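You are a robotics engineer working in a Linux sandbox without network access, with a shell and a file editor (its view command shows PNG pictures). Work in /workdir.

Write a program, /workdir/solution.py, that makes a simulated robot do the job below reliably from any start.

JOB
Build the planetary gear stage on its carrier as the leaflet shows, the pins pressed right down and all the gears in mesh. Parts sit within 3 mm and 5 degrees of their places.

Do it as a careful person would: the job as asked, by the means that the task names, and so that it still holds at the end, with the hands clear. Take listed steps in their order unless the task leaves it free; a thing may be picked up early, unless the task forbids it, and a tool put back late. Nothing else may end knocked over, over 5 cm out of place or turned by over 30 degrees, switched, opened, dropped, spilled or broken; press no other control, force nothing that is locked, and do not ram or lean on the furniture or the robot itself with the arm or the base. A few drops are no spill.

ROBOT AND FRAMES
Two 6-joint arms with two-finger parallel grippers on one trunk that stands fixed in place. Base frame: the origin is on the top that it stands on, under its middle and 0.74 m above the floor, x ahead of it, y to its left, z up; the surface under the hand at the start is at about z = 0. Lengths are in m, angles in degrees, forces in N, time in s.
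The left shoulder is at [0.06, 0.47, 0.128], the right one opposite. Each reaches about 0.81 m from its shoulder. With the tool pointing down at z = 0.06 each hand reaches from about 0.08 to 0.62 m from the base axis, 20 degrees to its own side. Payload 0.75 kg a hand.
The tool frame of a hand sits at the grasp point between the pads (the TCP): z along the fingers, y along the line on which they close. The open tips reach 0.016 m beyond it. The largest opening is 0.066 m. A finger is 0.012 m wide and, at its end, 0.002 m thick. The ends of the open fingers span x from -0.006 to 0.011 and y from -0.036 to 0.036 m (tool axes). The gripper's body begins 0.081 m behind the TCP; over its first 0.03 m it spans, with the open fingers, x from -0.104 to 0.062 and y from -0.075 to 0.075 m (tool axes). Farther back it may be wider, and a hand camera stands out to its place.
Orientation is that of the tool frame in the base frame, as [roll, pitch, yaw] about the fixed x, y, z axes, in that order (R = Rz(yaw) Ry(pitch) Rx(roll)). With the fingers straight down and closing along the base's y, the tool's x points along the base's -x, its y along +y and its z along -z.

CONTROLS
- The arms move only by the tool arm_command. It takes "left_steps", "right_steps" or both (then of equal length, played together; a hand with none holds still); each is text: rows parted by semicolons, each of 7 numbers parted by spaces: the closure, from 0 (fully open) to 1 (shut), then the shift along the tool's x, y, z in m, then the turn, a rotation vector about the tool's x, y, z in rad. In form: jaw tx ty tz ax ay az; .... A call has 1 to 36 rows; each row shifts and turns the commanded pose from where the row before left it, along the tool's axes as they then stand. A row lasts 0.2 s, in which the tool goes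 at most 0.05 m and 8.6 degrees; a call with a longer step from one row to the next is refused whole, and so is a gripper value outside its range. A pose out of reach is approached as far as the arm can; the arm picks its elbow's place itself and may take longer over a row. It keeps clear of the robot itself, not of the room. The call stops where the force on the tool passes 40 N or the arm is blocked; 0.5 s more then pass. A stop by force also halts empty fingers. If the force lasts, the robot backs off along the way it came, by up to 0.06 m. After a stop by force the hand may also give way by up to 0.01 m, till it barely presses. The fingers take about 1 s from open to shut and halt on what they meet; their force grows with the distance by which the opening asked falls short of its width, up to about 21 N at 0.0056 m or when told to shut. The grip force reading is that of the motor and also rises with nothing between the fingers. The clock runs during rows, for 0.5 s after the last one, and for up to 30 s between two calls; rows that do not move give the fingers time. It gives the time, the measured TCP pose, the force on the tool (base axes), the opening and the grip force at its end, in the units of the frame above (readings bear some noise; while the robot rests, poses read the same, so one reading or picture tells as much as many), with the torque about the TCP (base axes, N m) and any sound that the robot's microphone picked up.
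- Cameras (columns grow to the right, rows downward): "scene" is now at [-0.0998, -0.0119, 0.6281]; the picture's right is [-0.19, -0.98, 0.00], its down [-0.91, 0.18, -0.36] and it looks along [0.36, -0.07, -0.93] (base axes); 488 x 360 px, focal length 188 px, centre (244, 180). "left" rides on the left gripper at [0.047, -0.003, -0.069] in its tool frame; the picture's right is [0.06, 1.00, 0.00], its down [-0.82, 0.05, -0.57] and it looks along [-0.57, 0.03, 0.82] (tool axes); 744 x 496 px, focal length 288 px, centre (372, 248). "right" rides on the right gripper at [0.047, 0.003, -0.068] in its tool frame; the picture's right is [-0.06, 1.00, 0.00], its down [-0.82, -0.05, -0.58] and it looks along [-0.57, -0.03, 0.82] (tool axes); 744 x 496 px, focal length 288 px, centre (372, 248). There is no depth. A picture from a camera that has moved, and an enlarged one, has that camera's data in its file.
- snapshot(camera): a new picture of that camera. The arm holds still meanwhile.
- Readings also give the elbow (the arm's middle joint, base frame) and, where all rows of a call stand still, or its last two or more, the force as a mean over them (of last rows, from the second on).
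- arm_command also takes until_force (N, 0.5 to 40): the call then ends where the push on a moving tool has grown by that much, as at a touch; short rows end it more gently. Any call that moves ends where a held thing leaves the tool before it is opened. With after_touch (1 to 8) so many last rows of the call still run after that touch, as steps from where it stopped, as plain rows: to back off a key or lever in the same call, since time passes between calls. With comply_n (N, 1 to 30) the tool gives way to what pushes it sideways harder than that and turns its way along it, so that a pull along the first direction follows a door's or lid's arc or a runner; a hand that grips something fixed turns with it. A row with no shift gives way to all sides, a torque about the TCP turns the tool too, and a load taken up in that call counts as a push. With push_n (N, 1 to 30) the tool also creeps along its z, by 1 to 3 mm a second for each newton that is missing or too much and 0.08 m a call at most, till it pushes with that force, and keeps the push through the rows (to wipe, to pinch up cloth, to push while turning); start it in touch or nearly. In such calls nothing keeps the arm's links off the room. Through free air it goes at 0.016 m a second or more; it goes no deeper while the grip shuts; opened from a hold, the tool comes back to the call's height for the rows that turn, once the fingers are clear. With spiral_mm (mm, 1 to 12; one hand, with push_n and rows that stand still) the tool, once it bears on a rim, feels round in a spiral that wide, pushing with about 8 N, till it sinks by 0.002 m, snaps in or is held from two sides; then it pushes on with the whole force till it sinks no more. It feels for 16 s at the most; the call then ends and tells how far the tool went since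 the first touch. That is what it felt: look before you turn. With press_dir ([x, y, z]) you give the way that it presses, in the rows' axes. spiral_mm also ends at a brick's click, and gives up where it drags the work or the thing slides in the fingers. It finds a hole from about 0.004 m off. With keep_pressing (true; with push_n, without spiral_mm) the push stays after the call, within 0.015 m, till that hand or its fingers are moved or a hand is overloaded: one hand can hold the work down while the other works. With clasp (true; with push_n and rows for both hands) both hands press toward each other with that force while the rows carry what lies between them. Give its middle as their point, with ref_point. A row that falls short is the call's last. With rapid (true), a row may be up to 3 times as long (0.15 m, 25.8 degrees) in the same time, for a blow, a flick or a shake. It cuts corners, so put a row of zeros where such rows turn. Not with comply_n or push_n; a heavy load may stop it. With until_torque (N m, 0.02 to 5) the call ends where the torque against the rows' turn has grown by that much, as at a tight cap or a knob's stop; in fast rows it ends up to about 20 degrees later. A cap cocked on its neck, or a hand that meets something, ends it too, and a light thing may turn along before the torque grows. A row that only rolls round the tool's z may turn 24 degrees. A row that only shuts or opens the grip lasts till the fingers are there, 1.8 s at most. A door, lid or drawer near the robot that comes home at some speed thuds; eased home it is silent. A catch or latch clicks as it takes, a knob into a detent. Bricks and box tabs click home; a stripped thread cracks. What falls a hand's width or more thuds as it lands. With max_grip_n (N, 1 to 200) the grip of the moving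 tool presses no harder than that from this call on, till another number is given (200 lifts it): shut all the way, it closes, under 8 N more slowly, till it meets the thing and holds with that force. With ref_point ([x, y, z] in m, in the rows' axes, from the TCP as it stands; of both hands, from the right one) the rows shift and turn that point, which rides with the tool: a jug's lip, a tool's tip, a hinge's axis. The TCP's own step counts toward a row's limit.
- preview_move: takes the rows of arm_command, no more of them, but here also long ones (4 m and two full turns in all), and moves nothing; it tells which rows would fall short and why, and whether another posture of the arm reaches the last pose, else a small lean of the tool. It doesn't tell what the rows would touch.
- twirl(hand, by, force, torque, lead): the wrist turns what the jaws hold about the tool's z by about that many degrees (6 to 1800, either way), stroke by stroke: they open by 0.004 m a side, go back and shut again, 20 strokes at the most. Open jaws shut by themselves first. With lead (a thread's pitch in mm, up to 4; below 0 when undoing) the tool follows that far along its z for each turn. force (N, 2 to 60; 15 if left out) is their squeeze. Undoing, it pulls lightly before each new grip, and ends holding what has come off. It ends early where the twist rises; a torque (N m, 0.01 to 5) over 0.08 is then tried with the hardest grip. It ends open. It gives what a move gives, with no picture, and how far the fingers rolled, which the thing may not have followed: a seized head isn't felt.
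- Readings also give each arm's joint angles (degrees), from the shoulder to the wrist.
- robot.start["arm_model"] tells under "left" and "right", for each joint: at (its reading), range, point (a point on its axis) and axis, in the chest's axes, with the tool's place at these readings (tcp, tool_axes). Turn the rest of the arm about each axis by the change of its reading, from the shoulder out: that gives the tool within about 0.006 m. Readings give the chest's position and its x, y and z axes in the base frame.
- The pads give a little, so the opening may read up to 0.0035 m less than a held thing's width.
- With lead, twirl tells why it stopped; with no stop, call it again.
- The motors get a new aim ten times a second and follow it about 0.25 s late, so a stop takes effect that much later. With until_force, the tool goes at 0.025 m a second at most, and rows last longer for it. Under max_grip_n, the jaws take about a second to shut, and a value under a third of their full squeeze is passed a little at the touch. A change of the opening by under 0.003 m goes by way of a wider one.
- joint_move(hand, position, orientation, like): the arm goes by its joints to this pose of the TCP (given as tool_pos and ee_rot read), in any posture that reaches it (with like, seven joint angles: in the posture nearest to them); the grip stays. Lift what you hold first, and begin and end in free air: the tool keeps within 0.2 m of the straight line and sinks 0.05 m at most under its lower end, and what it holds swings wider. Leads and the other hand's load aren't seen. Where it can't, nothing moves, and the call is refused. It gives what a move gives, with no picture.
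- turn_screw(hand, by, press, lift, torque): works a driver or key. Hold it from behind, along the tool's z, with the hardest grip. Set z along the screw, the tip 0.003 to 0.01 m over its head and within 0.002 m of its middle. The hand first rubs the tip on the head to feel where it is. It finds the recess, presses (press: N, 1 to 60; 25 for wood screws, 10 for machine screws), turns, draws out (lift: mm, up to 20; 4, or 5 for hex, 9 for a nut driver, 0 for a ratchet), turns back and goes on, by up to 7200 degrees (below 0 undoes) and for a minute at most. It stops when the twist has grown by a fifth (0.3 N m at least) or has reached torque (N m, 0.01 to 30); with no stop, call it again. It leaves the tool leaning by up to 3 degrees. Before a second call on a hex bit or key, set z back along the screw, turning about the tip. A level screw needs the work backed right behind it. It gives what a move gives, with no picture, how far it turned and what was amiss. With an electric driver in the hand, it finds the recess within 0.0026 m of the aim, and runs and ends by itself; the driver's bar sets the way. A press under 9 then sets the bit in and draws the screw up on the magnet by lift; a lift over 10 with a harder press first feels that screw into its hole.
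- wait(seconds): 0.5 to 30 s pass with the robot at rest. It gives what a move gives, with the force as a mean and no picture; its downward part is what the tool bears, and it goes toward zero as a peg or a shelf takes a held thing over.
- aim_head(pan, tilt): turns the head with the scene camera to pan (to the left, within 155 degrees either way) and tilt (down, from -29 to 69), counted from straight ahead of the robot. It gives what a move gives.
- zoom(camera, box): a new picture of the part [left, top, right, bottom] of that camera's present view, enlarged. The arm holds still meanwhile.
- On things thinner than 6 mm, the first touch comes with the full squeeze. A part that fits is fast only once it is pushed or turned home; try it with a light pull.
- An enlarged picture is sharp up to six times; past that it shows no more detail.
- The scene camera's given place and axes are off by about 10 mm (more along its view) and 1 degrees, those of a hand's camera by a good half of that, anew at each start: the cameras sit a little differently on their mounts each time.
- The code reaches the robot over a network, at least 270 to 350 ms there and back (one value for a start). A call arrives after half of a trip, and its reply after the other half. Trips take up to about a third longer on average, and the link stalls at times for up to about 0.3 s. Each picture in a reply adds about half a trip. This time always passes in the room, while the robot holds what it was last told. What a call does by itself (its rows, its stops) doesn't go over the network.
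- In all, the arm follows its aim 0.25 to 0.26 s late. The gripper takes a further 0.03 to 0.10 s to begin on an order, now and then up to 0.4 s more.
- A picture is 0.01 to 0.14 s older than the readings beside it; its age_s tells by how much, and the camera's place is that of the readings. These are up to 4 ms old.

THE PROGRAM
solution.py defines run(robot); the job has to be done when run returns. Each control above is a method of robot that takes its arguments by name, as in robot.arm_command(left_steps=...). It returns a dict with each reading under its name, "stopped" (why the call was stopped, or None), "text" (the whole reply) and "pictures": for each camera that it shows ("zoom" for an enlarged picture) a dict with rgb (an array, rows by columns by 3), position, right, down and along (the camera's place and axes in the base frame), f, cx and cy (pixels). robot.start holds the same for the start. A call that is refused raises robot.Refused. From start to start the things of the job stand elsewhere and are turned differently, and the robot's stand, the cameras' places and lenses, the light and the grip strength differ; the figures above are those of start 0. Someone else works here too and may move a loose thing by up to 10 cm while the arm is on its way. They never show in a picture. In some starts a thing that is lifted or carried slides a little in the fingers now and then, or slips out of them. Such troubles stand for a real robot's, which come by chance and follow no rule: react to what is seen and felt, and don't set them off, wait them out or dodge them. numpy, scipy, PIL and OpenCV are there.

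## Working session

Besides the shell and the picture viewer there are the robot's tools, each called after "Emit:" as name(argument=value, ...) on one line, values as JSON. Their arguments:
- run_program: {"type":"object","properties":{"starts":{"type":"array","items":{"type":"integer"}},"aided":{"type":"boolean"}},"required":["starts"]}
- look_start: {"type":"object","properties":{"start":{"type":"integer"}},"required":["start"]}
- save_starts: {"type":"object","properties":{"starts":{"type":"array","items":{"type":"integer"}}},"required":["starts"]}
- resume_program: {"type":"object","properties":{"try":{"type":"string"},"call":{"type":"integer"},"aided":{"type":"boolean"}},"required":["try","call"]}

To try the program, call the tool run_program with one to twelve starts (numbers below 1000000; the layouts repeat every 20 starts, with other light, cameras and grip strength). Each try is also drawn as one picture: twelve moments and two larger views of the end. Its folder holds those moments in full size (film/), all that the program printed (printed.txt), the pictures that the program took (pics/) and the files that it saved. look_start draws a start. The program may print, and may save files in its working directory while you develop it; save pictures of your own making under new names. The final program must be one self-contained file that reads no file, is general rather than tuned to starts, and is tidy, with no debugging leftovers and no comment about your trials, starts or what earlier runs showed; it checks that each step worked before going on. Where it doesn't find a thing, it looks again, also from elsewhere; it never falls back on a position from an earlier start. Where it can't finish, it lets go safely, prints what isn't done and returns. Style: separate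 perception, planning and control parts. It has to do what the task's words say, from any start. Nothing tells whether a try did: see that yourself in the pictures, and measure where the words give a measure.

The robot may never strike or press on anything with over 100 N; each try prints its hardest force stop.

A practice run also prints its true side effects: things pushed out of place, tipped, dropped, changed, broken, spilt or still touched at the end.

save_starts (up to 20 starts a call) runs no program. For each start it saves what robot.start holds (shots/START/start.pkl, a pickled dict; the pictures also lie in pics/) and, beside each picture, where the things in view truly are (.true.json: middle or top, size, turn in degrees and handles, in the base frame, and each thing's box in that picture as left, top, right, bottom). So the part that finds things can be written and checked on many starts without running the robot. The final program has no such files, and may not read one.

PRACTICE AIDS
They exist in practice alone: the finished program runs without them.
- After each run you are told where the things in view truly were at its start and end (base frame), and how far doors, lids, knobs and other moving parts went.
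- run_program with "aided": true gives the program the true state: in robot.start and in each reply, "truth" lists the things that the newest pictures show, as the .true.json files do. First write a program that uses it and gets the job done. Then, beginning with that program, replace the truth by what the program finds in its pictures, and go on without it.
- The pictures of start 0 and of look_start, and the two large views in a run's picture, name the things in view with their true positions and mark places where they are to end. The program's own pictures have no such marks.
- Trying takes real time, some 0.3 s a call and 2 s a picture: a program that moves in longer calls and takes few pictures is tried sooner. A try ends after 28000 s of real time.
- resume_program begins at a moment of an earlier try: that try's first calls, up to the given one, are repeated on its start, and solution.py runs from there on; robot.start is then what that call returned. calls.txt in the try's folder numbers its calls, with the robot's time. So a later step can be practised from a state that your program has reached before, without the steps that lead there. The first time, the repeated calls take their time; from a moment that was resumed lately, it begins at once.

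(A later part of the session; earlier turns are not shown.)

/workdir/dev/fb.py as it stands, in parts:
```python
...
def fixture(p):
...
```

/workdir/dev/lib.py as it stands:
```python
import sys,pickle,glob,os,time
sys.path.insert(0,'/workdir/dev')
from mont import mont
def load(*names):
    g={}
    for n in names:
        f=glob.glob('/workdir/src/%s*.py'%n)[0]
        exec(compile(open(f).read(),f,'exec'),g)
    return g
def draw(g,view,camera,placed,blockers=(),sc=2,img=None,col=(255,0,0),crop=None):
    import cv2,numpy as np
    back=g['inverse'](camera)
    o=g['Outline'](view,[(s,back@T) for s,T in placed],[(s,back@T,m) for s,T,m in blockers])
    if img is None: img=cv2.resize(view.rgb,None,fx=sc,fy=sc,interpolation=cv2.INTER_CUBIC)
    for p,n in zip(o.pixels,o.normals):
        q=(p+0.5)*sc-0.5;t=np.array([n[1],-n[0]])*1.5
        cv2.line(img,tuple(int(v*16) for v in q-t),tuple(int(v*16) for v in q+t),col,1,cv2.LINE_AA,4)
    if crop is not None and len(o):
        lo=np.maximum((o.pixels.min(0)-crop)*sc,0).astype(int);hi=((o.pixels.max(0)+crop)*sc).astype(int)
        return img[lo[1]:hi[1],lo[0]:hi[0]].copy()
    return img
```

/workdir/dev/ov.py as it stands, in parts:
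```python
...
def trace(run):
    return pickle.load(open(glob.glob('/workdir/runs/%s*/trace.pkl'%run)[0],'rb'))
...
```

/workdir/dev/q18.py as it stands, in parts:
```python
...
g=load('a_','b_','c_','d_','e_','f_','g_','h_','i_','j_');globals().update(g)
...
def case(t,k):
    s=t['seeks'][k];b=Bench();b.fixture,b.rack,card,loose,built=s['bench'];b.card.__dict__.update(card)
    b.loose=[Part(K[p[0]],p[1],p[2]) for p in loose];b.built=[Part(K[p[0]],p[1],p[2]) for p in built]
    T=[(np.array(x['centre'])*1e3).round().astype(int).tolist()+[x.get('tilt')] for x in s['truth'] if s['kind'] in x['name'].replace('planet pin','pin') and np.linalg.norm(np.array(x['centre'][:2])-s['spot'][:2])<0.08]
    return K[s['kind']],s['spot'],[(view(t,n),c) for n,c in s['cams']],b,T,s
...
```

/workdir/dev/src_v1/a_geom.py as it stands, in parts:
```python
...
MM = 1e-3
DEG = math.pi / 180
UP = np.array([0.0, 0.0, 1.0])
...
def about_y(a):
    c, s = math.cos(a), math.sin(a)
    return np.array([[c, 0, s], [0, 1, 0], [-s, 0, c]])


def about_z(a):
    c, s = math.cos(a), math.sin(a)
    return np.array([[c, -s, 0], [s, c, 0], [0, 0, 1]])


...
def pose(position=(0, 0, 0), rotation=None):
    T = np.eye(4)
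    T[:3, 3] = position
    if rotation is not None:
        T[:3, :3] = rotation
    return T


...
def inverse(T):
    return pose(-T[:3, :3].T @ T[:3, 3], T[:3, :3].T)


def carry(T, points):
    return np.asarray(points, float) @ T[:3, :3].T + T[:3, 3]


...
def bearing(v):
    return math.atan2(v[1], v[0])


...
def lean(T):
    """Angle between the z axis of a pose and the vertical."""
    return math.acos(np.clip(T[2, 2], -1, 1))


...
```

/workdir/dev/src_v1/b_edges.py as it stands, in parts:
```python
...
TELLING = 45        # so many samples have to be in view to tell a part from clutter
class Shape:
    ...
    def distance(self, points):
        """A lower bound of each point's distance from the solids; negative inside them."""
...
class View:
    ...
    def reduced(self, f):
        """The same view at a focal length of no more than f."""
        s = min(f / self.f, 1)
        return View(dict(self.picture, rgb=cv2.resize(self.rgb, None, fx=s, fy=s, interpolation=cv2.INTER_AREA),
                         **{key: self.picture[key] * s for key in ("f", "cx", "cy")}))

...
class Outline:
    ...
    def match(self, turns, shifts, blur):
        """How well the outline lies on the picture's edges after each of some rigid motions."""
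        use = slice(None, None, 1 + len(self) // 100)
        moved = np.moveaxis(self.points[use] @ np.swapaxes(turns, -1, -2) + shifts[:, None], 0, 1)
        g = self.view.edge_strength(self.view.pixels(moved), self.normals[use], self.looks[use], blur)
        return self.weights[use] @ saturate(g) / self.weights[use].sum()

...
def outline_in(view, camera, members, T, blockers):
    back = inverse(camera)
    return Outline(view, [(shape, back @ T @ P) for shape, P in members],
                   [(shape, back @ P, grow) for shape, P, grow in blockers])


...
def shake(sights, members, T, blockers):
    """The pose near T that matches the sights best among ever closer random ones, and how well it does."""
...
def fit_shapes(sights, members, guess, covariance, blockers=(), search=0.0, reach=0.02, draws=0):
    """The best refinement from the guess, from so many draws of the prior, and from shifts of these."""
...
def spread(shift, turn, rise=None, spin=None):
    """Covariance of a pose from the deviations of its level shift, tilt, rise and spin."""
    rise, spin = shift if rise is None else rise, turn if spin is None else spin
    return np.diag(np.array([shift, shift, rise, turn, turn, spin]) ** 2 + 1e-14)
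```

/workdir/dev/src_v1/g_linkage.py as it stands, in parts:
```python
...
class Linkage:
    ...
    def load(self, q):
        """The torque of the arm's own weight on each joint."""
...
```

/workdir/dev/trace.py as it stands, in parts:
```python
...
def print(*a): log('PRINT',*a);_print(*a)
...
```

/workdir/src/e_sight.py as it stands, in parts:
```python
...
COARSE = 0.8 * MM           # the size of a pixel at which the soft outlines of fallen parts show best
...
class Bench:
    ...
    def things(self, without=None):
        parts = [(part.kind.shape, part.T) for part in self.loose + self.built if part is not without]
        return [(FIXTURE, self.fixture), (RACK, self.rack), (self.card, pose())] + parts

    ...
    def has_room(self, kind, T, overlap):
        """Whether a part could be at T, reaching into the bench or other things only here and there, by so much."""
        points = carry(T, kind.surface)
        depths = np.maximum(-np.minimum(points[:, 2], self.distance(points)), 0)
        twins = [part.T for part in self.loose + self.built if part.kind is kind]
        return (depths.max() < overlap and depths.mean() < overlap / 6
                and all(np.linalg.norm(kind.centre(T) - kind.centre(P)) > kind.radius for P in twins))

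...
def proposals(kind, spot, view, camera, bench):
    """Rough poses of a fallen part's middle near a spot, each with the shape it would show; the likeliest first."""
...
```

```bash
cd /workdir/dev; cat q18.py; cat > q24.py <<'EOF'
from q18 import *
rows=[]
for r in ('024_start106','024_start117'):
    t=pickle.load(open('/workdir/runs/%s/trace.pkl'%r,'rb'));row=[]
    ss=[s for s in t['seeks'] if s['kind']=='sun' and s['wide']][:2]
    print([x for x in ss[0]['truth'] if 'sun' in x['name']])
    for s in ss:
        for n,cam in s['cams']:
            v=t['views'][n];im=cv2.imdecode(v['rgb'],1)[...,::-1]
            p=carry(inverse(cam),np.array([0.15,-0.05,0.045]));u=(p[:2]/p[2]*v['f']+[v['cx'],v['cy']]).astype(int)
            w=int(v['f']*0.075/p[2]);im=cv2.copyMakeBorder(im,w,w,w,w,0)[u[1]:u[1]+2*w,u[0]:u[0]+2*w]
            row.append(cv2.resize(im,(380,380)))
    rows.append(np.hstack(row))
cv2.imwrite('/tmp/sun.png',np.vstack(rows))
EOF
python3 q24.py
```

```text
# re-runs recorded looks (runs 019+) with the present seek: q18.py run:k,k ...
from lib import *
import numpy as np,cv2,re
g=load('a_','b_','c_','d_','e_','f_','g_','h_','i_','j_');globals().update(g)
np.set_printoptions(precision=2,suppress=True,linewidth=220)
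K={k.name:k for k in(PIN,BUSH,PLANET,RING,SUN,PLATE)}
def view(t,n):
    p=dict(t['views'][n]);p['rgb']=cv2.imdecode(p['rgb'],1);return View(p)
def case(t,k):
    s=t['seeks'][k];b=Bench();b.fixture,b.rack,card,loose,built=s['bench'];b.card.__dict__.update(card)
    b.loose=[Part(K[p[0]],p[1],p[2]) for p in loose];b.built=[Part(K[p[0]],p[1],p[2]) for p in built]
    T=[(np.array(x['centre'])*1e3).round().astype(int).tolist()+[x.get('tilt')] for x in s['truth'] if s['kind'] in x['name'].replace('planet pin','pin') and np.linalg.norm(np.array(x['centre'][:2])-s['spot'][:2])<0.08]
    return K[s['kind']],s['spot'],[(view(t,n),c) for n,c in s['cams']],b,T,s
if __name__=='__main__':
  for item in sys.argv[1:]:
    r,ks=item.split(':');t=pickle.load(open(f'/workdir/runs/{r}/trace.pkl','rb'))
    if ks=='?':
        for k,s in enumerate(t['seeks']):
            T=[(np.array(x['centre'])*1e3).round().astype(int).tolist()+[x.get('tilt')] for x in s['truth'] if s['kind'] in x['name'].replace('planet pin','pin') and np.linalg.norm(np.array(x['centre'][:2])-s['spot'][:2])<0.08]
            print(r[4:],k,s['kind'],(s['spot'][:2]*1e3).round(),'w' if s['wide'] else '','%.2f'%s['score'],T if s['kind'] in('sun','plate','ring') else '')
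        continue
    for k in map(int,ks.split(',')):
        kind,spot,S,b,T,s=case(t,k);t0=time.time();out=[]
        for step in sorted(itertools.product((-1,0,1),(-1,0,1),[0]),key=np.linalg.norm)[:9 if s['wide'] else 1]:
            f=seek(kind,spot+1.8*SPOT_RADIUS*np.array(step),S,b)
            if f.T is not None: out.append((round(float(f.score),2),((f.T@kind.middle)[:3,3]*1e3).round().astype(int).tolist(),round(lean(f.T)/DEG)))
            if f.score>CONVINCING: break
        print(r[4:],k,s['kind'],'was %.2f'%s['score'],sorted(out,reverse=True)[:2],'TRUE',T,'%.0fs'%(time.time()-t0),flush=True)
[{'name': 'sun gear shaft', 'centre': [0.145, -0.044, 0.05], 'size': [0.033, 0.033, 0.06], 'yaw': -23.0, 'tilt': 44, 'foot_top_z': [0.015, 0.085]}]
[{'name': 'sun gear shaft', 'centre': [0.152, -0.047, 0.055], 'size': [0.033, 0.033, 0.06], 'yaw': -39.0, 'tilt': 23, 'foot_top_z': [0.019, 0.09]}]
```

View /tmp/sun.png

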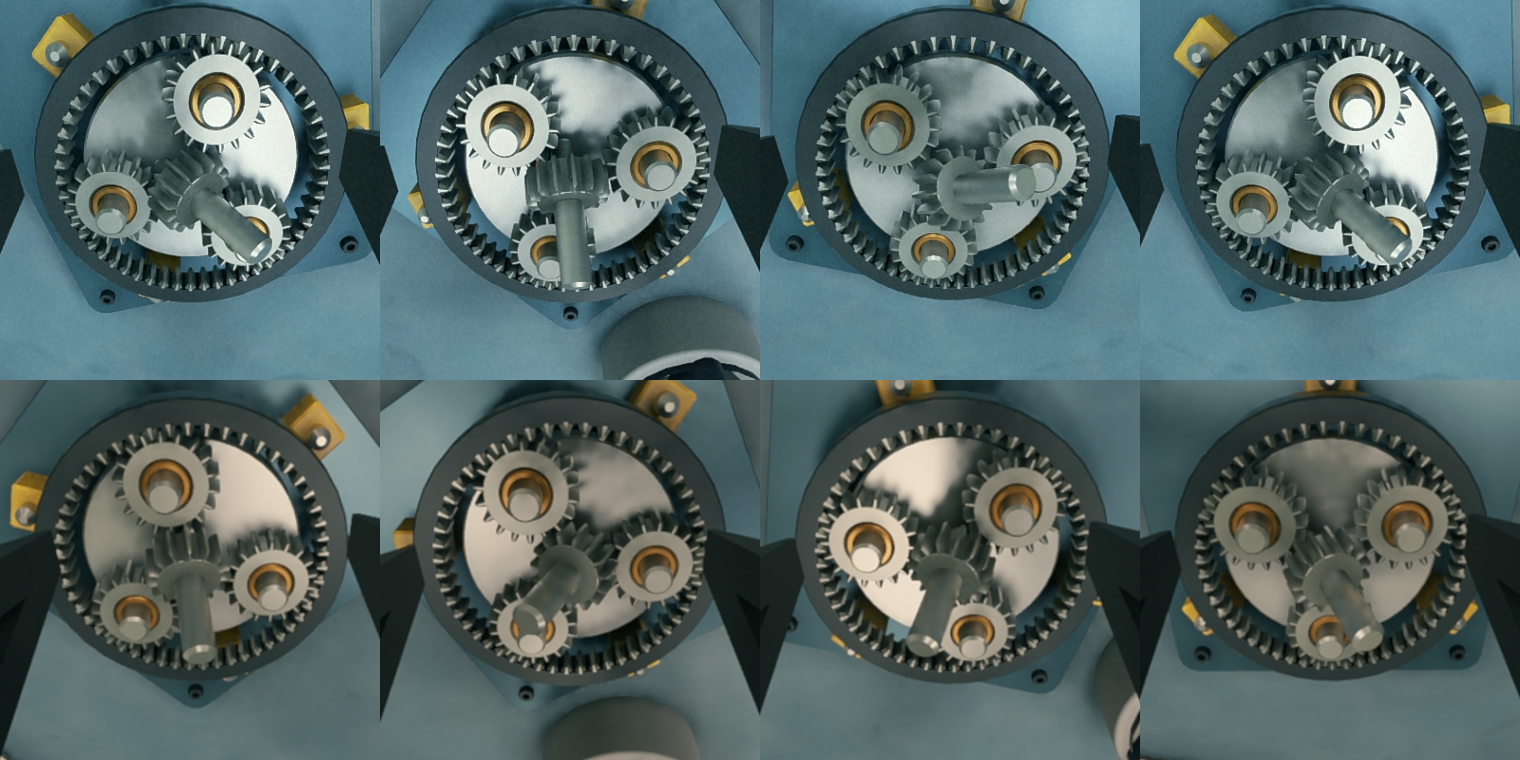

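```bash
cd /workdir/dev; cat > q25.py <<'EOF'
from q18 import *
cv2.setNumThreads(1)
r=sys.argv[1]
t=pickle.load(open('/workdir/runs/%s/trace.pkl'%r,'rb'))
ks=[k for k,s in enumerate(t['seeks']) if s['kind']=='sun' and s['wide']][:4]
for k in ks:
    kind,spot,S,b,T,s=case(t,k)
    S=[(v.reduced(np.linalg.norm(c[:3,3]-spot)/COARSE),c) for v,c in S]
    hiding,lift=[(solid,P,-3*MM) for solid,P in b.things()],inverse(kind.middle)
    res=[]
    for way in np.arange(0,360,20)*DEG:
      for dz in (0,6):
        P=pose(np.array(T[0][:3])*MM+UP*dz*MM,about_z(way)@about_y(T[0][3]*DEG)@about_z(-way))
        for shape in (kind.shape,kind.lying):
            Q,sc=shake(S,[(shape,lift)],P,hiding);res.append((sc,shape,Q))
    for shape in (kind.shape,kind.lying):
        fits=[(fit_shapes(S,[(shape,lift)],Q,spread(4*MM,6*DEG,6*MM),hiding,reach=0.02,draws=2),sc) for sc,sh,Q in sorted([x for x in res if x[1] is shape],key=lambda x:-x[0])[:3]]
        f,sc=max(fits,key=lambda f:f[0].score)
        pts=carry(f.T@lift,kind.surface);d=np.maximum(-np.minimum(pts[:,2],b.distance(pts)),0)
        print(r,k,'lying' if shape is kind.lying else 'stand','enough',shape.enough,'shake %.2f fit %.2f n%d'%(sc,f.score,f.count),f.T[:3,3]*1e3,'lean %.0f way %.0f'%(lean(f.T)/DEG,bearing(f.T[:3,2])/DEG),'depth %.1f %.2f'%(d.max()*1e3,d.mean()*1e3),T)
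EOF
python3 q25.py 024_start106 & python3 q25.py 024_start117 > /tmp/b.txt; wait; cat /tmp/b.txt; sed -n 1,200p ../src/b_edges.py
```

```text
024_start106 5 stand enough 0.42 shake 0.48 fit 0.40 n102 [144.76 -42.98  47.34] lean 39 way 146 depth 4.4 0.12 [[145, -44, 50, 44]]
024_start106 5 lying enough 0.28 shake 0.21 fit 0.18 n91 [143.88 -49.36  61.76] lean 45 way 157 depth 0.3 0.00 [[145, -44, 50, 44]]
024_start106 6 stand enough 0.42 shake 0.53 fit 0.42 n101 [145.1  -43.56  49.58] lean 45 way 142 depth 1.8 0.02 [[145, -44, 50, 44]]
024_start106 6 lying enough 0.28 shake 0.18 fit 0.18 n85 [145.1  -43.49  49.07] lean 41 way 151 depth 3.5 0.04 [[145, -44, 50, 44]]
024_start106 8 stand enough 0.42 shake 0.52 fit 0.49 n101 [145.02 -43.68  49.72] lean 45 way 142 depth 1.8 0.02 [[145, -44, 50, 44]]
024_start106 8 lying enough 0.28 shake 0.20 fit 0.17 n85 [143.98 -43.79  50.75] lean 46 way 156 depth 3.9 0.06 [[145, -44, 50, 44]]
024_start106 9 stand enough 0.42 shake 0.51 fit 0.38 n101 [144.31 -44.11  50.85] lean 45 way 141 depth 2.0 0.01 [[145, -44, 50, 44]]
024_start106 9 lying enough 0.28 shake 0.20 fit 0.18 n89 [146.21 -47.63  62.33] lean 48 way 122 depth 0.0 0.00 [[145, -44, 50, 44]]
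024_start117 1 stand enough 0.42 shake 0.59 fit 0.52 n102 [151.92 -48.12  54.73] lean 24 way 66 depth 0.9 0.00 [[152, -47, 55, 23]]
024_start117 1 lying enough 0.28 shake 0.20 fit 0.14 n85 [151.17 -48.56  59.19] lean 27 way 138 depth 1.3 0.01 [[152, -47, 55, 23]]
024_start117 2 stand enough 0.42 shake 0.57 fit 0.49 n101 [151.19 -47.61  54.78] lean 24 way 63 depth 0.5 0.00 [[152, -47, 55, 23]]
024_start117 2 lying enough 0.28 shake 0.22 fit 0.12 n84 [152.27 -53.88  67.89] lean 18 way 164 depth 0.1 0.00 [[152, -47, 55, 23]]
024_start117 4 stand enough 0.42 shake 0.58 fit 0.56 n101 [151.24 -48.06  55.29] lean 25 way 64 depth 0.6 0.00 [[152, -47, 55, 23]]
024_start117 4 lying enough 0.28 shake 0.18 fit 0.14 n85 [147.73 -47.02  63.38] lean 23 way -81 depth 3.1 0.05 [[152, -47, 55, 23]]
024_start117 5 stand enough 0.42 shake 0.59 fit 0.51 n101 [151.65 -47.76  53.85] lean 25 way 67 depth 0.7 0.00 [[152, -47, 55, 23]]
024_start117 5 lying enough 0.28 shake 0.19 fit 0.17 n76 [160.24 -50.83  76.28] lean 26 way -43 depth 0.0 0.00 [[152, -47, 55, 23]]


# ======================================================================================
# Perception: edge models and their fit to pictures
# ======================================================================================

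# What an edge looks like when crossed outward: the change of (brightness, warmth).
ANY, DARKER, LIGHTER, BLUER = (0, 0), (-1, 0), (1, 0), (0, -1)
TELLING = 45        # so many samples have to be in view to tell a part from clutter


class Shape:
    """Sample points on the edges of a thing, with the solids that can hide them."""

    def __init__(self, enough=0.42):
        self.enough = enough                # the score from which a fit counts
        self.samples = np.zeros((0, 12))    # point, tangent, outward direction, look, weight
        self.barrels = []                   # round walls, whose outline depends on the view
        self.tubes, self.holes = [], []
        self.blocks = []                    # convex solids, as the planes that bound them

    def add(self, points, tangents, outward, look, weight):
        n = len(points)
        block = np.c_[points, np.broadcast_to(tangents, (n, 3)), np.broadcast_to(outward, (n, 3)),
                      np.tile([*look, weight], (n, 1))]
        self.samples = np.r_[self.samples, block]

    def circle(self, radius, z, look=ANY, at=(0, 0), count=36, weight=1.0, arc=(0, 2 * math.pi), facing=0.0):
        a = arc[0] + (np.arange(count) + 0.5) / count * (arc[1] - arc[0])
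        out = np.c_[np.cos(a), np.sin(a), 0 * a]
        self.add(radius * out + [at[0], at[1], z], np.cross(UP, out), out + facing * UP, look, weight)

    def line(self, a, b, outward, look=ANY, count=10, weight=1.0):
        a, b = np.array(a, float), np.array(b, float)
        s = (np.arange(count)[:, None] + 0.5) / count
        self.add(a + s * (b - a), unit(b - a), outward, look, weight)

    def barrel(self, radius, z0, z1, look=ANY, at=(0, 0), count=8, weight=1.0):
        self.barrels.append((np.array(at[:2], float), radius, z0, z1, look, count, weight))

    def tube(self, inner, outer, z0, z1, at=(0, 0)):
        self.tubes.append((np.array(at[:2], float), inner, outer, z0, z1))

    def hole(self, radius, at=(0, 0)):
        self.holes.append((np.array(at[:2], float), radius))

    def block(self, corners):
        self.blocks.append(np.unique(ConvexHull(corners).equations.round(6), axis=0))

    def prism(self, outline, z0, z1):
        self.block([(c[0], c[1], z) for c in outline for z in (z0, z1)])

    def distance(self, points):
        """A lower bound of each point's distance from the solids; negative inside them."""
        nearest = np.full(len(points), np.inf)
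        for at, inner, outer, z0, z1 in self.tubes:
            r = np.linalg.norm(points[:, :2] - at, axis=1)
            beside = np.maximum(r - outer, inner - r) if inner else r - outer
            over = np.maximum(points[:, 2] - z1, z0 - points[:, 2])
            nearest = np.minimum(nearest, np.where(np.minimum(beside, over) > 0, np.hypot(beside, over),
                                                   np.maximum(beside, over)))
        for planes in self.blocks:
            nearest = np.minimum(nearest, (points @ planes[:, :3].T + planes[:, 3]).max(1))
        for at, radius in self.holes:
            nearest = np.maximum(nearest, radius - np.linalg.norm(points[:, :2] - at, axis=1))
        return nearest

    def in_metres(self):
        """Scales a shape that was drawn in millimetres."""
        self.samples[:, :3] *= MM
        self.barrels = [(at * MM, r * MM, z0 * MM, z1 * MM, *rest) for at, r, z0, z1, *rest in self.barrels]
        self.tubes = [tuple(value * MM for value in tube) for tube in self.tubes]
        self.holes = [(at * MM, radius * MM) for at, radius in self.holes]
        self.blocks = [planes * [1, 1, 1, MM] for planes in self.blocks]
        return self

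    def seen_from(self, eye):
        """All edge samples for a camera at eye (in the shape's frame)."""
        outline = Shape()
        for at, radius, z0, z1, look, count, weight in self.barrels:
            to_eye = eye[:2] - at
            distance = np.linalg.norm(to_eye)
            if distance > 1.3 * radius:
                for side in (-1, 1):
                    out = heading(bearing(to_eye) + side * math.acos(radius / distance))
                    foot = np.r_[at, 0] + radius * out
                    outline.line(foot + UP * z0, foot + UP * z1, out, look, count, weight)
        return np.r_[self.samples, outline.samples]

    def hides(self, points, eye, grow):
        """Which points the solids, grown by a margin, hide from eye (all in the shape's frame)."""
        ray = eye - points
        hidden = np.zeros(len(points), bool)
        rise = np.where(np.abs(ray[:, 2]) < 1e-9, 1e-9, ray[:, 2])
        run = np.maximum((ray[:, :2] ** 2).sum(1), 1e-12)
        for at, inner, outer, z0, z1 in self.tubes:
            a, b = (z0 - grow - points[:, 2]) / rise, (z1 + grow - points[:, 2]) / rise
            near, far = np.maximum(np.minimum(a, b), 0), np.minimum(np.maximum(a, b), 1)
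            offset = points[:, :2] - at
            closest = np.clip(-(offset * ray[:, :2]).sum(1) / run, near, far)
            radii = [np.linalg.norm(offset + t[:, None] * ray[:, :2], axis=1) for t in (closest, near, far)]
            hidden |= (far > near) & (radii[0] < outer + grow) & (np.maximum(radii[1], radii[2]) > inner - grow)
        for planes in self.blocks:
            height = points @ planes[:, :3].T + planes[:, 3] - grow
            slope = ray @ planes[:, :3].T
            slope[np.abs(slope) < 1e-12] = 1e-12
            t = -height / slope
            near = np.maximum(np.where(slope < 0, t, -np.inf).max(1), 0)
            far = np.minimum(np.where(slope > 0, t, np.inf).min(1), 1)
            hidden |= far > near
        return hidden


class View:
    """A picture, with its brightness and warmth gradients."""

    def __init__(self, picture):
        self.picture, self.rgb = picture, np.ascontiguousarray(picture["rgb"][:, :, :3])
        self.f = float(picture["f"])
        self.centre = np.array([picture["cx"], picture["cy"]], float) - 0.5
        self.size = np.array(self.rgb.shape[1::-1])
        axes = np.array([picture["right"], picture["down"], picture["along"]], float).T
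        self.reported = pose(picture["position"], Rotation.from_matrix(axes).as_matrix())
        level = self.rgb.astype(np.float32) + 20
        self.channels = np.dstack([level.mean(2), 0.7 * np.log(level[..., 0] / level[..., 2])])
        self._gradients = {}

    def reduced(self, f):
        """The same view at a focal length of no more than f."""
        s = min(f / self.f, 1)
        return View(dict(self.picture, rgb=cv2.resize(self.rgb, None, fx=s, fy=s, interpolation=cv2.INTER_AREA),
                         **{key: self.picture[key] * s for key in ("f", "cx", "cy")}))

    def gradients(self, blur):
        """Gradients scaled to the size of a step; that of brightness is relative to its surroundings."""
        if blur not in self._gradients:
            smooth = cv2.GaussianBlur(self.channels, (0, 0), blur)
            g = np.dstack([cv2.Sobel(smooth, -1, 1, 0), cv2.Sobel(smooth, -1, 0, 1)])
            g[..., ::2] /= cv2.GaussianBlur(self.channels[..., 0], (0, 0), 3 + 2 * blur)[..., None]
            self._gradients[blur] = g * (2.5 * math.hypot(blur, 0.9) / 8)
        return self._gradients[blur]

    def pixels(self, points):
        """Pixels of points given in the camera's frame."""
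        return points[..., :2] / np.maximum(points[..., 2:], 1e-3) * self.f + self.centre

    def rays(self, pixels):
        flat = (np.atleast_2d(pixels) - self.centre) / self.f
        return np.c_[flat, np.ones(len(flat))]

    def contains(self, pixels, margin=3):
        return ((pixels > margin) & (pixels < self.size - 1 - margin)).all(-1)

    def sample(self, image, pixels):
        return cv2.remap(image, pixels.astype(np.float32), None, cv2.INTER_LINEAR)

    def edge_strength(self, pixels, normals, looks, blur):
        """How much the picture at pixels (n x m x 2) looks like the n expected edges."""
        g = self.sample(self.gradients(blur), pixels)
        nx, ny = normals[:, 0, None, None], normals[:, 1, None, None]
        across, along = g[..., :2] * nx + g[..., 2:] * ny, g[..., :2] * ny - g[..., 2:] * nx
        signed = (across * looks[:, None, :]).sum(2)
        strength = np.where(looks.any(1)[:, None], signed, np.linalg.norm(across, axis=2))
        return strength - 0.5 * np.linalg.norm(along, axis=2)


def saturate(strength):
    strength = np.maximum(strength - 0.02, 0)
    return strength / (strength + 0.06)


def highest_peaks(scores, keep):
    """The indices of the highest peaks among the scores of a square grid."""
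    grid = scores.reshape(math.isqrt(len(scores)), -1).astype(np.float32)
    peaks = np.flatnonzero(grid >= cv2.dilate(grid, np.ones((5, 5))))
    return peaks[np.argsort(-scores[peaks])[:keep]]


class Outline:
    """The edges of placed shapes that a view shows. Poses here are in the camera's frame."""

    def __init__(self, view, placed, blockers=()):
        blocks = []
        for shape, T in placed:
            s = shape.seen_from(inverse(T)[:3, 3])
            R = T[:3, :3]
            blocks.append(np.c_[carry(T, s[:, :3]), s[:, 3:6] @ R.T, s[:, 6:9] @ R.T, s[:, 9:]])
        s = np.vstack(blocks)
        s = s[(s[:, 2] > 0.01) & view.contains(view.pixels(s[:, :3]))]
        for shape, T, grow in [(shape, T, -0.3 * MM) for shape, T in placed] + list(blockers):
            back = inverse(T)
            s = s[~shape.hides(carry(back, s[:, :3]), back[:3, 3], grow)]
        self.view, self.points, self.looks, self.weights = view, s[:, :3], s[:, 9:11], s[:, 11]
        self.pixels = view.pixels(self.points)
        tangents = unit(view.pixels(self.points + 1e-5 * s[:, 3:6]) - self.pixels)
        normals = tangents[:, ::-1] * [1, -1]
        outward = ((view.pixels(self.points + 1e-5 * s[:, 6:9]) - self.pixels) * normals).sum(1)
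        self.normals = normals * np.where(outward < 0, -1, 1)[:, None]

    def __len__(self):
```

```bash
cd /workdir/dev; cat > q26.py <<'EOF'
from q18 import *
cv2.setNumThreads(1)
r=sys.argv[1];TRUE={'024_start106':((145,-43.6,49.6),45,142),'024_start117':((151.6,-48,54.6),24,65)}[r]
P=pose(np.array(TRUE[0])*MM,about_z(TRUE[2]*DEG)@about_y(TRUE[1]*DEG))
t=pickle.load(open('/workdir/runs/%s/trace.pkl'%r,'rb'))
ks=[k for k,s in enumerate(t['seeks']) if s['kind']=='sun' and s['wide']][:4]
for k in ks:
    kind,spot,S,b,T,s=case(t,k)
    S=[(v.reduced(np.linalg.norm(c[:3,3]-spot)/COARSE),c) for v,c in S]
    hiding,lift=[(solid,Q,-3*MM) for solid,Q in b.things()],inverse(kind.middle)
    t0=time.time()
    for sight in S:
        props=[Q for sh,Q in proposals(kind,spot,*sight,b) if sh is kind.shape]
        d=[max(np.linalg.norm(carry(Q,UP*z)-carry(P,UP*z)) for z in (-0.012,0.03))*1e3 for Q in props]
        i=int(np.argmin(d));Q,sc=shake(S,[(kind.shape,lift)],props[i],hiding)
        print(r,k,'n',len(props),'nearest rank',i,'d %.1f'%d[i],'shake %.2f'%sc,'d after %.1f'%(max(np.linalg.norm(carry(Q,UP*z)-carry(P,UP*z)) for z in (-0.012,0.03))*1e3),'z of top10',[round(q[2,3]*1e3) for q in props[:10]],'%.1fs'%(time.time()-t0))
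EOF
python3 q26.py 024_start106 & python3 q26.py 024_start117 > /tmp/b.txt; wait; cat /tmp/b.txt
```

```text
024_start106 5 n 50 nearest rank 36 d 20.1 shake 0.45 d after 25.7 z of top10 [26, 26, 77, 26, 71, 50, 78, 38, 65, 38] 7.8s
024_start106 5 n 50 nearest rank 26 d 29.0 shake 0.50 d after 32.1 z of top10 [50, 38, 26, 62, 38, 50, 38, 65, 50, 53] 15.6s
024_start106 6 n 50 nearest rank 37 d 30.2 shake 0.48 d after 32.7 z of top10 [77, 65, 50, 62, 55, 26, 62, 50, 65, 74] 8.1s
024_start106 6 n 50 nearest rank 27 d 19.6 shake 0.44 d after 19.5 z of top10 [26, 59, 66, 50, 26, 71, 62, 26, 38, 77] 16.7s
024_start106 8 n 50 nearest rank 48 d 24.7 shake 0.46 d after 25.4 z of top10 [65, 77, 65, 65, 50, 53, 66, 65, 38, 55] 7.8s
024_start106 8 n 50 nearest rank 13 d 27.9 shake 0.53 d after 35.7 z of top10 [65, 50, 53, 50, 65, 62, 50, 77, 62, 77] 15.8s
024_start106 9 n 50 nearest rank 34 d 26.2 shake 0.45 d after 31.7 z of top10 [38, 38, 47, 38, 26, 26, 62, 62, 50, 50] 7.8s
024_start106 9 n 50 nearest rank 48 d 31.2 shake 0.45 d after 31.6 z of top10 [50, 65, 62, 42, 55, 50, 43, 67, 66, 59] 15.5s
024_start117 1 n 50 nearest rank 48 d 13.2 shake 0.41 d after 12.8 z of top10 [65, 78, 77, 66, 77, 65, 23, 38, 62, 77] 8.5s
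024_start117 1 n 50 nearest rank 39 d 21.4 shake 0.44 d after 23.2 z of top10 [50, 62, 50, 50, 38, 38, 50, 55, 62, 43] 18.2s
024_start117 2 n 50 nearest rank 36 d 16.4 shake 0.49 d after 21.5 z of top10 [53, 50, 65, 62, 77, 50, 65, 38, 53, 62] 8.3s
024_start117 2 n 50 nearest rank 46 d 22.5 shake 0.39 d after 21.3 z of top10 [62, 47, 77, 62, 62, 47, 62, 35, 55, 62] 15.8s
024_start117 4 n 50 nearest rank 18 d 24.3 shake 0.53 d after 27.8 z of top10 [65, 42, 38, 54, 77, 50, 50, 38, 42, 38] 9.4s
024_start117 4 n 50 nearest rank 25 d 29.5 shake 0.48 d after 29.4 z of top10 [77, 65, 59, 62, 62, 74, 50, 74, 50, 53] 16.7s
024_start117 5 n 50 nearest rank 26 d 28.3 shake 0.48 d after 30.0 z of top10 [50, 50, 55, 77, 50, 62, 62, 74, 71, 38] 7.7s
024_start117 5 n 50 nearest rank 35 d 26.2 shake 0.49 d after 27.5 z of top10 [74, 62, 50, 50, 50, 65, 74, 62, 66, 62] 15.2s
```

```bash
cd /workdir/dev; cat > q27.py <<'EOF'
# socket family for the sun
from q18 import *
cv2.setNumThreads(1)
def lodged(kind,home,pivot,view,camera,bench):
    lift,back=inverse(kind.middle),inverse(camera)
    span=np.linspace(-4*MM,4*MM,7);shifts=np.array([(x,y,0) for x in span for y in span]);found=[]
    for a in np.arange(0,55,7)*DEG:
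        for way in np.linspace(0,2*math.pi,max(round(50*math.sin(a)),1),endpoint=False):
            for rise in (7*MM,11*MM):
                T=home@pose(UP*(pivot+rise),about_z(way)@about_y(a)@about_z(-way))@pose(-UP*pivot)@kind.middle
                o=outline_in(view,camera,[(kind.shape,lift)],T,())
                if len(o)>TELLING:
                    sc=o.match(np.eye(3),shifts@back[:3,:3].T,1.5);k=sc.argmax();found.append((sc[k],pose(shifts[k])@T))
    return [T for _,T in sorted(found,key=lambda g:-g[0])[:12]]
for r in sys.argv[1:]:
  t=pickle.load(open('/workdir/runs/%s/trace.pkl'%r,'rb'))
  ks=[k for k,s in enumerate(t['seeks']) if s['kind']=='sun' and np.linalg.norm(s['spot'][:2]-s['bench'][0][:2,3])<0.01][:8]
  for k in ks:
    kind,spot,S,b,T,s=case(t,k);t0=time.time()
    S=[(v.reduced(np.linalg.norm(c[:3,3]-spot)/COARSE),c) for v,c in S]
    hiding,lift=[(solid,Q,-3*MM) for solid,Q in b.things()],inverse(kind.middle)
    home=b.fixture@pose(UP*kind.seat)
    G=[shake(S,[(kind.shape,lift)],Q,hiding) for sight in S for Q in lodged(kind,home,19*MM,*sight,b)]
    fits=[(fit_shapes(S,[(kind.shape,lift)],Q,spread(4*MM,6*DEG,6*MM),hiding,reach=0.02,draws=2),sc) for Q,sc in sorted(G,key=lambda g:-g[1])[:5]]
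    fits=[f for f in fits if b.has_room(kind,f[0].T@lift,4*MM)]
    if not fits: print(r,k,'none',T);continue
    f,sc=max(fits,key=lambda f:f[0].score)
    print(r,k,'shake %.2f fit %.2f n%d'%(sc,f.score,f.count),f.T[:3,3]*1e3,'lean %.0f way %.0f'%(lean(f.T)/DEG,bearing(f.T[:3,2])/DEG),T,'%.0fs'%(time.time()-t0),flush=True)
EOF
ls -d ../runs/021_* | tr '\n' ' '; python3 q27.py 024_start106 021_start100 021_start103 021_start106 & python3 q27.py 024_start117 021_start115 021_start117 021_start118 > /tmp/b.txt; wait; cat /tmp/b.txt
```

```text
../runs/021_start100 ../runs/021_start103 ../runs/021_start106 ../runs/021_start115 ../runs/021_start117 ../runs/021_start118 024_start106 5 shake 0.47 fit 0.40 n102 [144.7  -44.6   50.49] lean 44 way 141 [[145, -44, 50, 44]] 1s
024_start106 6 shake 0.54 fit 0.42 n101 [145.12 -43.57  49.49] lean 45 way 142 [[145, -44, 50, 44]] 1s
024_start106 8 shake 0.56 fit 0.49 n101 [145.08 -43.7   49.61] lean 45 way 142 [[145, -44, 50, 44]] 1s
024_start106 9 shake 0.47 fit 0.39 n101 [144.34 -44.12  50.84] lean 45 way 141 [[145, -44, 50, 44]] 1s
024_start106 11 shake 0.51 fit 0.41 n101 [145.07 -43.42  49.75] lean 41 way 146 [[145, -44, 50, 44]] 1s
024_start106 12 shake 0.49 fit 0.41 n102 [144.33 -44.32  50.37] lean 41 way 142 [[145, -44, 50, 44]] 1s
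024_start106 14 shake 0.48 fit 0.40 n102 [144.37 -44.93  50.16] lean 40 way 135 [[145, -44, 50, 44]] 1s
024_start106 15 shake 0.53 fit 0.48 n101 [144.94 -43.59  49.56] lean 45 way 142 [[145, -44, 50, 44]] 1s
021_start100 10 shake 0.48 fit 0.33 n101 [154.3  -49.76  55.25] lean 52 way 100 [[165, -84, 53, 32]] 2s
021_start100 11 shake 0.44 fit 0.32 n101 [148.35 -44.23  53.34] lean 18 way 95 [[165, -84, 53, 32]] 1s
021_start100 12 shake 0.46 fit 0.32 n102 [142.36 -34.08  48.39] lean 47 way 92 [[165, -84, 53, 32]] 1s
021_start100 13 shake 0.45 fit 0.26 n101 [155.77 -56.34  51.83] lean 33 way -64 [[165, -84, 53, 32]] 2s
021_start100 14 shake 0.44 fit 0.31 n101 [148.25 -43.41  52.39] lean 19 way 96 [[165, -84, 53, 32]] 3s
021_start100 15 shake 0.46 fit 0.34 n101 [143.41 -34.59  48.11] lean 47 way 89 [[165, -84, 53, 32]] 3s
021_start103 6 shake 0.44 fit 0.33 n101 [147.67 -52.27  62.2 ] lean 9 way 21 [] 1s
021_start103 8 shake 0.48 fit 0.34 n101 [148.97 -53.03  60.9 ] lean 38 way -12 [] 2s
021_start103 10 shake 0.47 fit 0.36 n101 [146.01 -45.67  44.11] lean 53 way 64 [] 1s
021_start103 12 shake 0.46 fit 0.34 n95 [142.99 -35.5   46.47] lean 49 way 89 [] 1s
021_start103 14 shake 0.49 fit 0.31 n101 [147.25 -51.82  58.05] lean 27 way 37 [] 1s
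021_start103 16 shake 0.46 fit 0.28 n102 [152.28 -47.72  53.12] lean 29 way -74 [] 1s
021_start103 18 shake 0.48 fit 0.35 n102 [148.72 -50.85  61.39] lean 5 way 5 [] 2s
021_start106 6 shake 0.73 fit 0.64 n102 [145.84 -50.6   53.49] lean 31 way 179 [[147, -51, 54, 29]] 2s
021_start106 7 shake 0.80 fit 0.69 n100 [145.9  -50.84  54.22] lean 29 way 179 [[147, -51, 54, 29]] 2s
021_start106 8 shake 0.70 fit 0.57 n101 [145.93 -50.86  54.01] lean 29 way -178 [[147, -51, 54, 29]] 2s
021_start106 9 shake 0.74 fit 0.64 n101 [146.   -50.45  53.48] lean 31 way 179 [[147, -51, 54, 29]] 2s
021_start106 10 shake 0.77 fit 0.69 n100 [145.93 -50.97  54.09] lean 29 way 179 [[147, -51, 54, 29]] 1s
021_start106 11 shake 0.72 fit 0.62 n101 [146.08 -51.09  54.39] lean 29 way -179 [[147, -51, 54, 29]] 1s
021_start106 12 shake 0.75 fit 0.65 n101 [145.96 -50.46  53.48] lean 31 way 179 [[147, -51, 54, 29]] 1s
021_start106 13 shake 0.78 fit 0.66 n100 [145.8  -50.73  53.96] lean 29 way 178 [[147, -51, 54, 29]] 1s
024_start117 1 shake 0.58 fit 0.52 n101 [151.88 -48.2   54.77] lean 24 way 66 [[152, -47, 55, 23]] 1s
024_start117 2 shake 0.57 fit 0.49 n102 [151.11 -47.66  54.72] lean 25 way 62 [[152, -47, 55, 23]] 1s
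024_start117 4 shake 0.57 fit 0.55 n101 [151.26 -48.07  55.28] lean 25 way 64 [[152, -47, 55, 23]] 1s
024_start117 5 shake 0.60 fit 0.52 n101 [151.66 -47.79  53.85] lean 25 way 67 [[152, -47, 55, 23]] 1s
024_start117 7 shake 0.57 fit 0.52 n101 [151.35 -48.16  55.18] lean 25 way 64 [[152, -47, 55, 23]] 1s
024_start117 8 shake 0.58 fit 0.53 n101 [151.84 -47.95  54.6 ] lean 24 way 66 [[152, -47, 55, 23]] 1s
024_start117 10 shake 0.56 fit 0.54 n101 [151.69 -48.54  55.06] lean 25 way 66 [[152, -47, 55, 23]] 1s
024_start117 11 shake 0.60 fit 0.56 n101 [151.84 -47.74  54.64] lean 24 way 64 [[152, -47, 55, 23]] 1s
021_start117 1 shake 0.54 fit 0.61 n101 [153.49 -56.95  60.16] lean 0 way -9 [[154, -57, 60, 0]] 1s
021_start117 2 shake 0.71 fit 0.63 n101 [153.61 -56.82  59.94] lean 0 way -35 [[154, -57, 60, 0]] 1s
021_start117 3 shake 0.64 fit 0.55 n101 [153.36 -56.92  60.4 ] lean 0 way 16 [[154, -57, 60, 0]] 1s
021_start118 2 shake 0.56 fit 0.40 n101 [145.08 -46.03  51.46] lean 39 way 150 [[145, -45, 52, 39]] 2s
021_start118 3 shake 0.49 fit 0.36 n101 [144.83 -46.22  51.59] lean 38 way 151 [[145, -45, 52, 39]] 1s
021_start118 4 shake 0.51 fit 0.41 n101 [144.87 -46.51  51.36] lean 39 way 149 [[145, -45, 52, 39]] 1s
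021_start118 5 shake 0.56 fit 0.39 n101 [145.13 -45.96  50.98] lean 39 way 148 [[145, -45, 52, 39]] 1s
021_start118 6 shake 0.50 fit 0.39 n101 [144.81 -46.25  51.55] lean 37 way 151 [[145, -45, 52, 39]] 1s
021_start118 7 shake 0.55 fit 0.43 n101 [145.33 -46.08  50.4 ] lean 36 way 154 [[145, -45, 52, 39]] 1s
021_start118 8 shake 0.55 fit 0.38 n101 [145.1  -45.97  51.22] lean 40 way 150 [[145, -45, 52, 39]] 1s
021_start118 9 shake 0.50 fit 0.38 n101 [144.59 -46.53  51.76] lean 39 way 147 [[145, -45, 52, 39]] 1s
```

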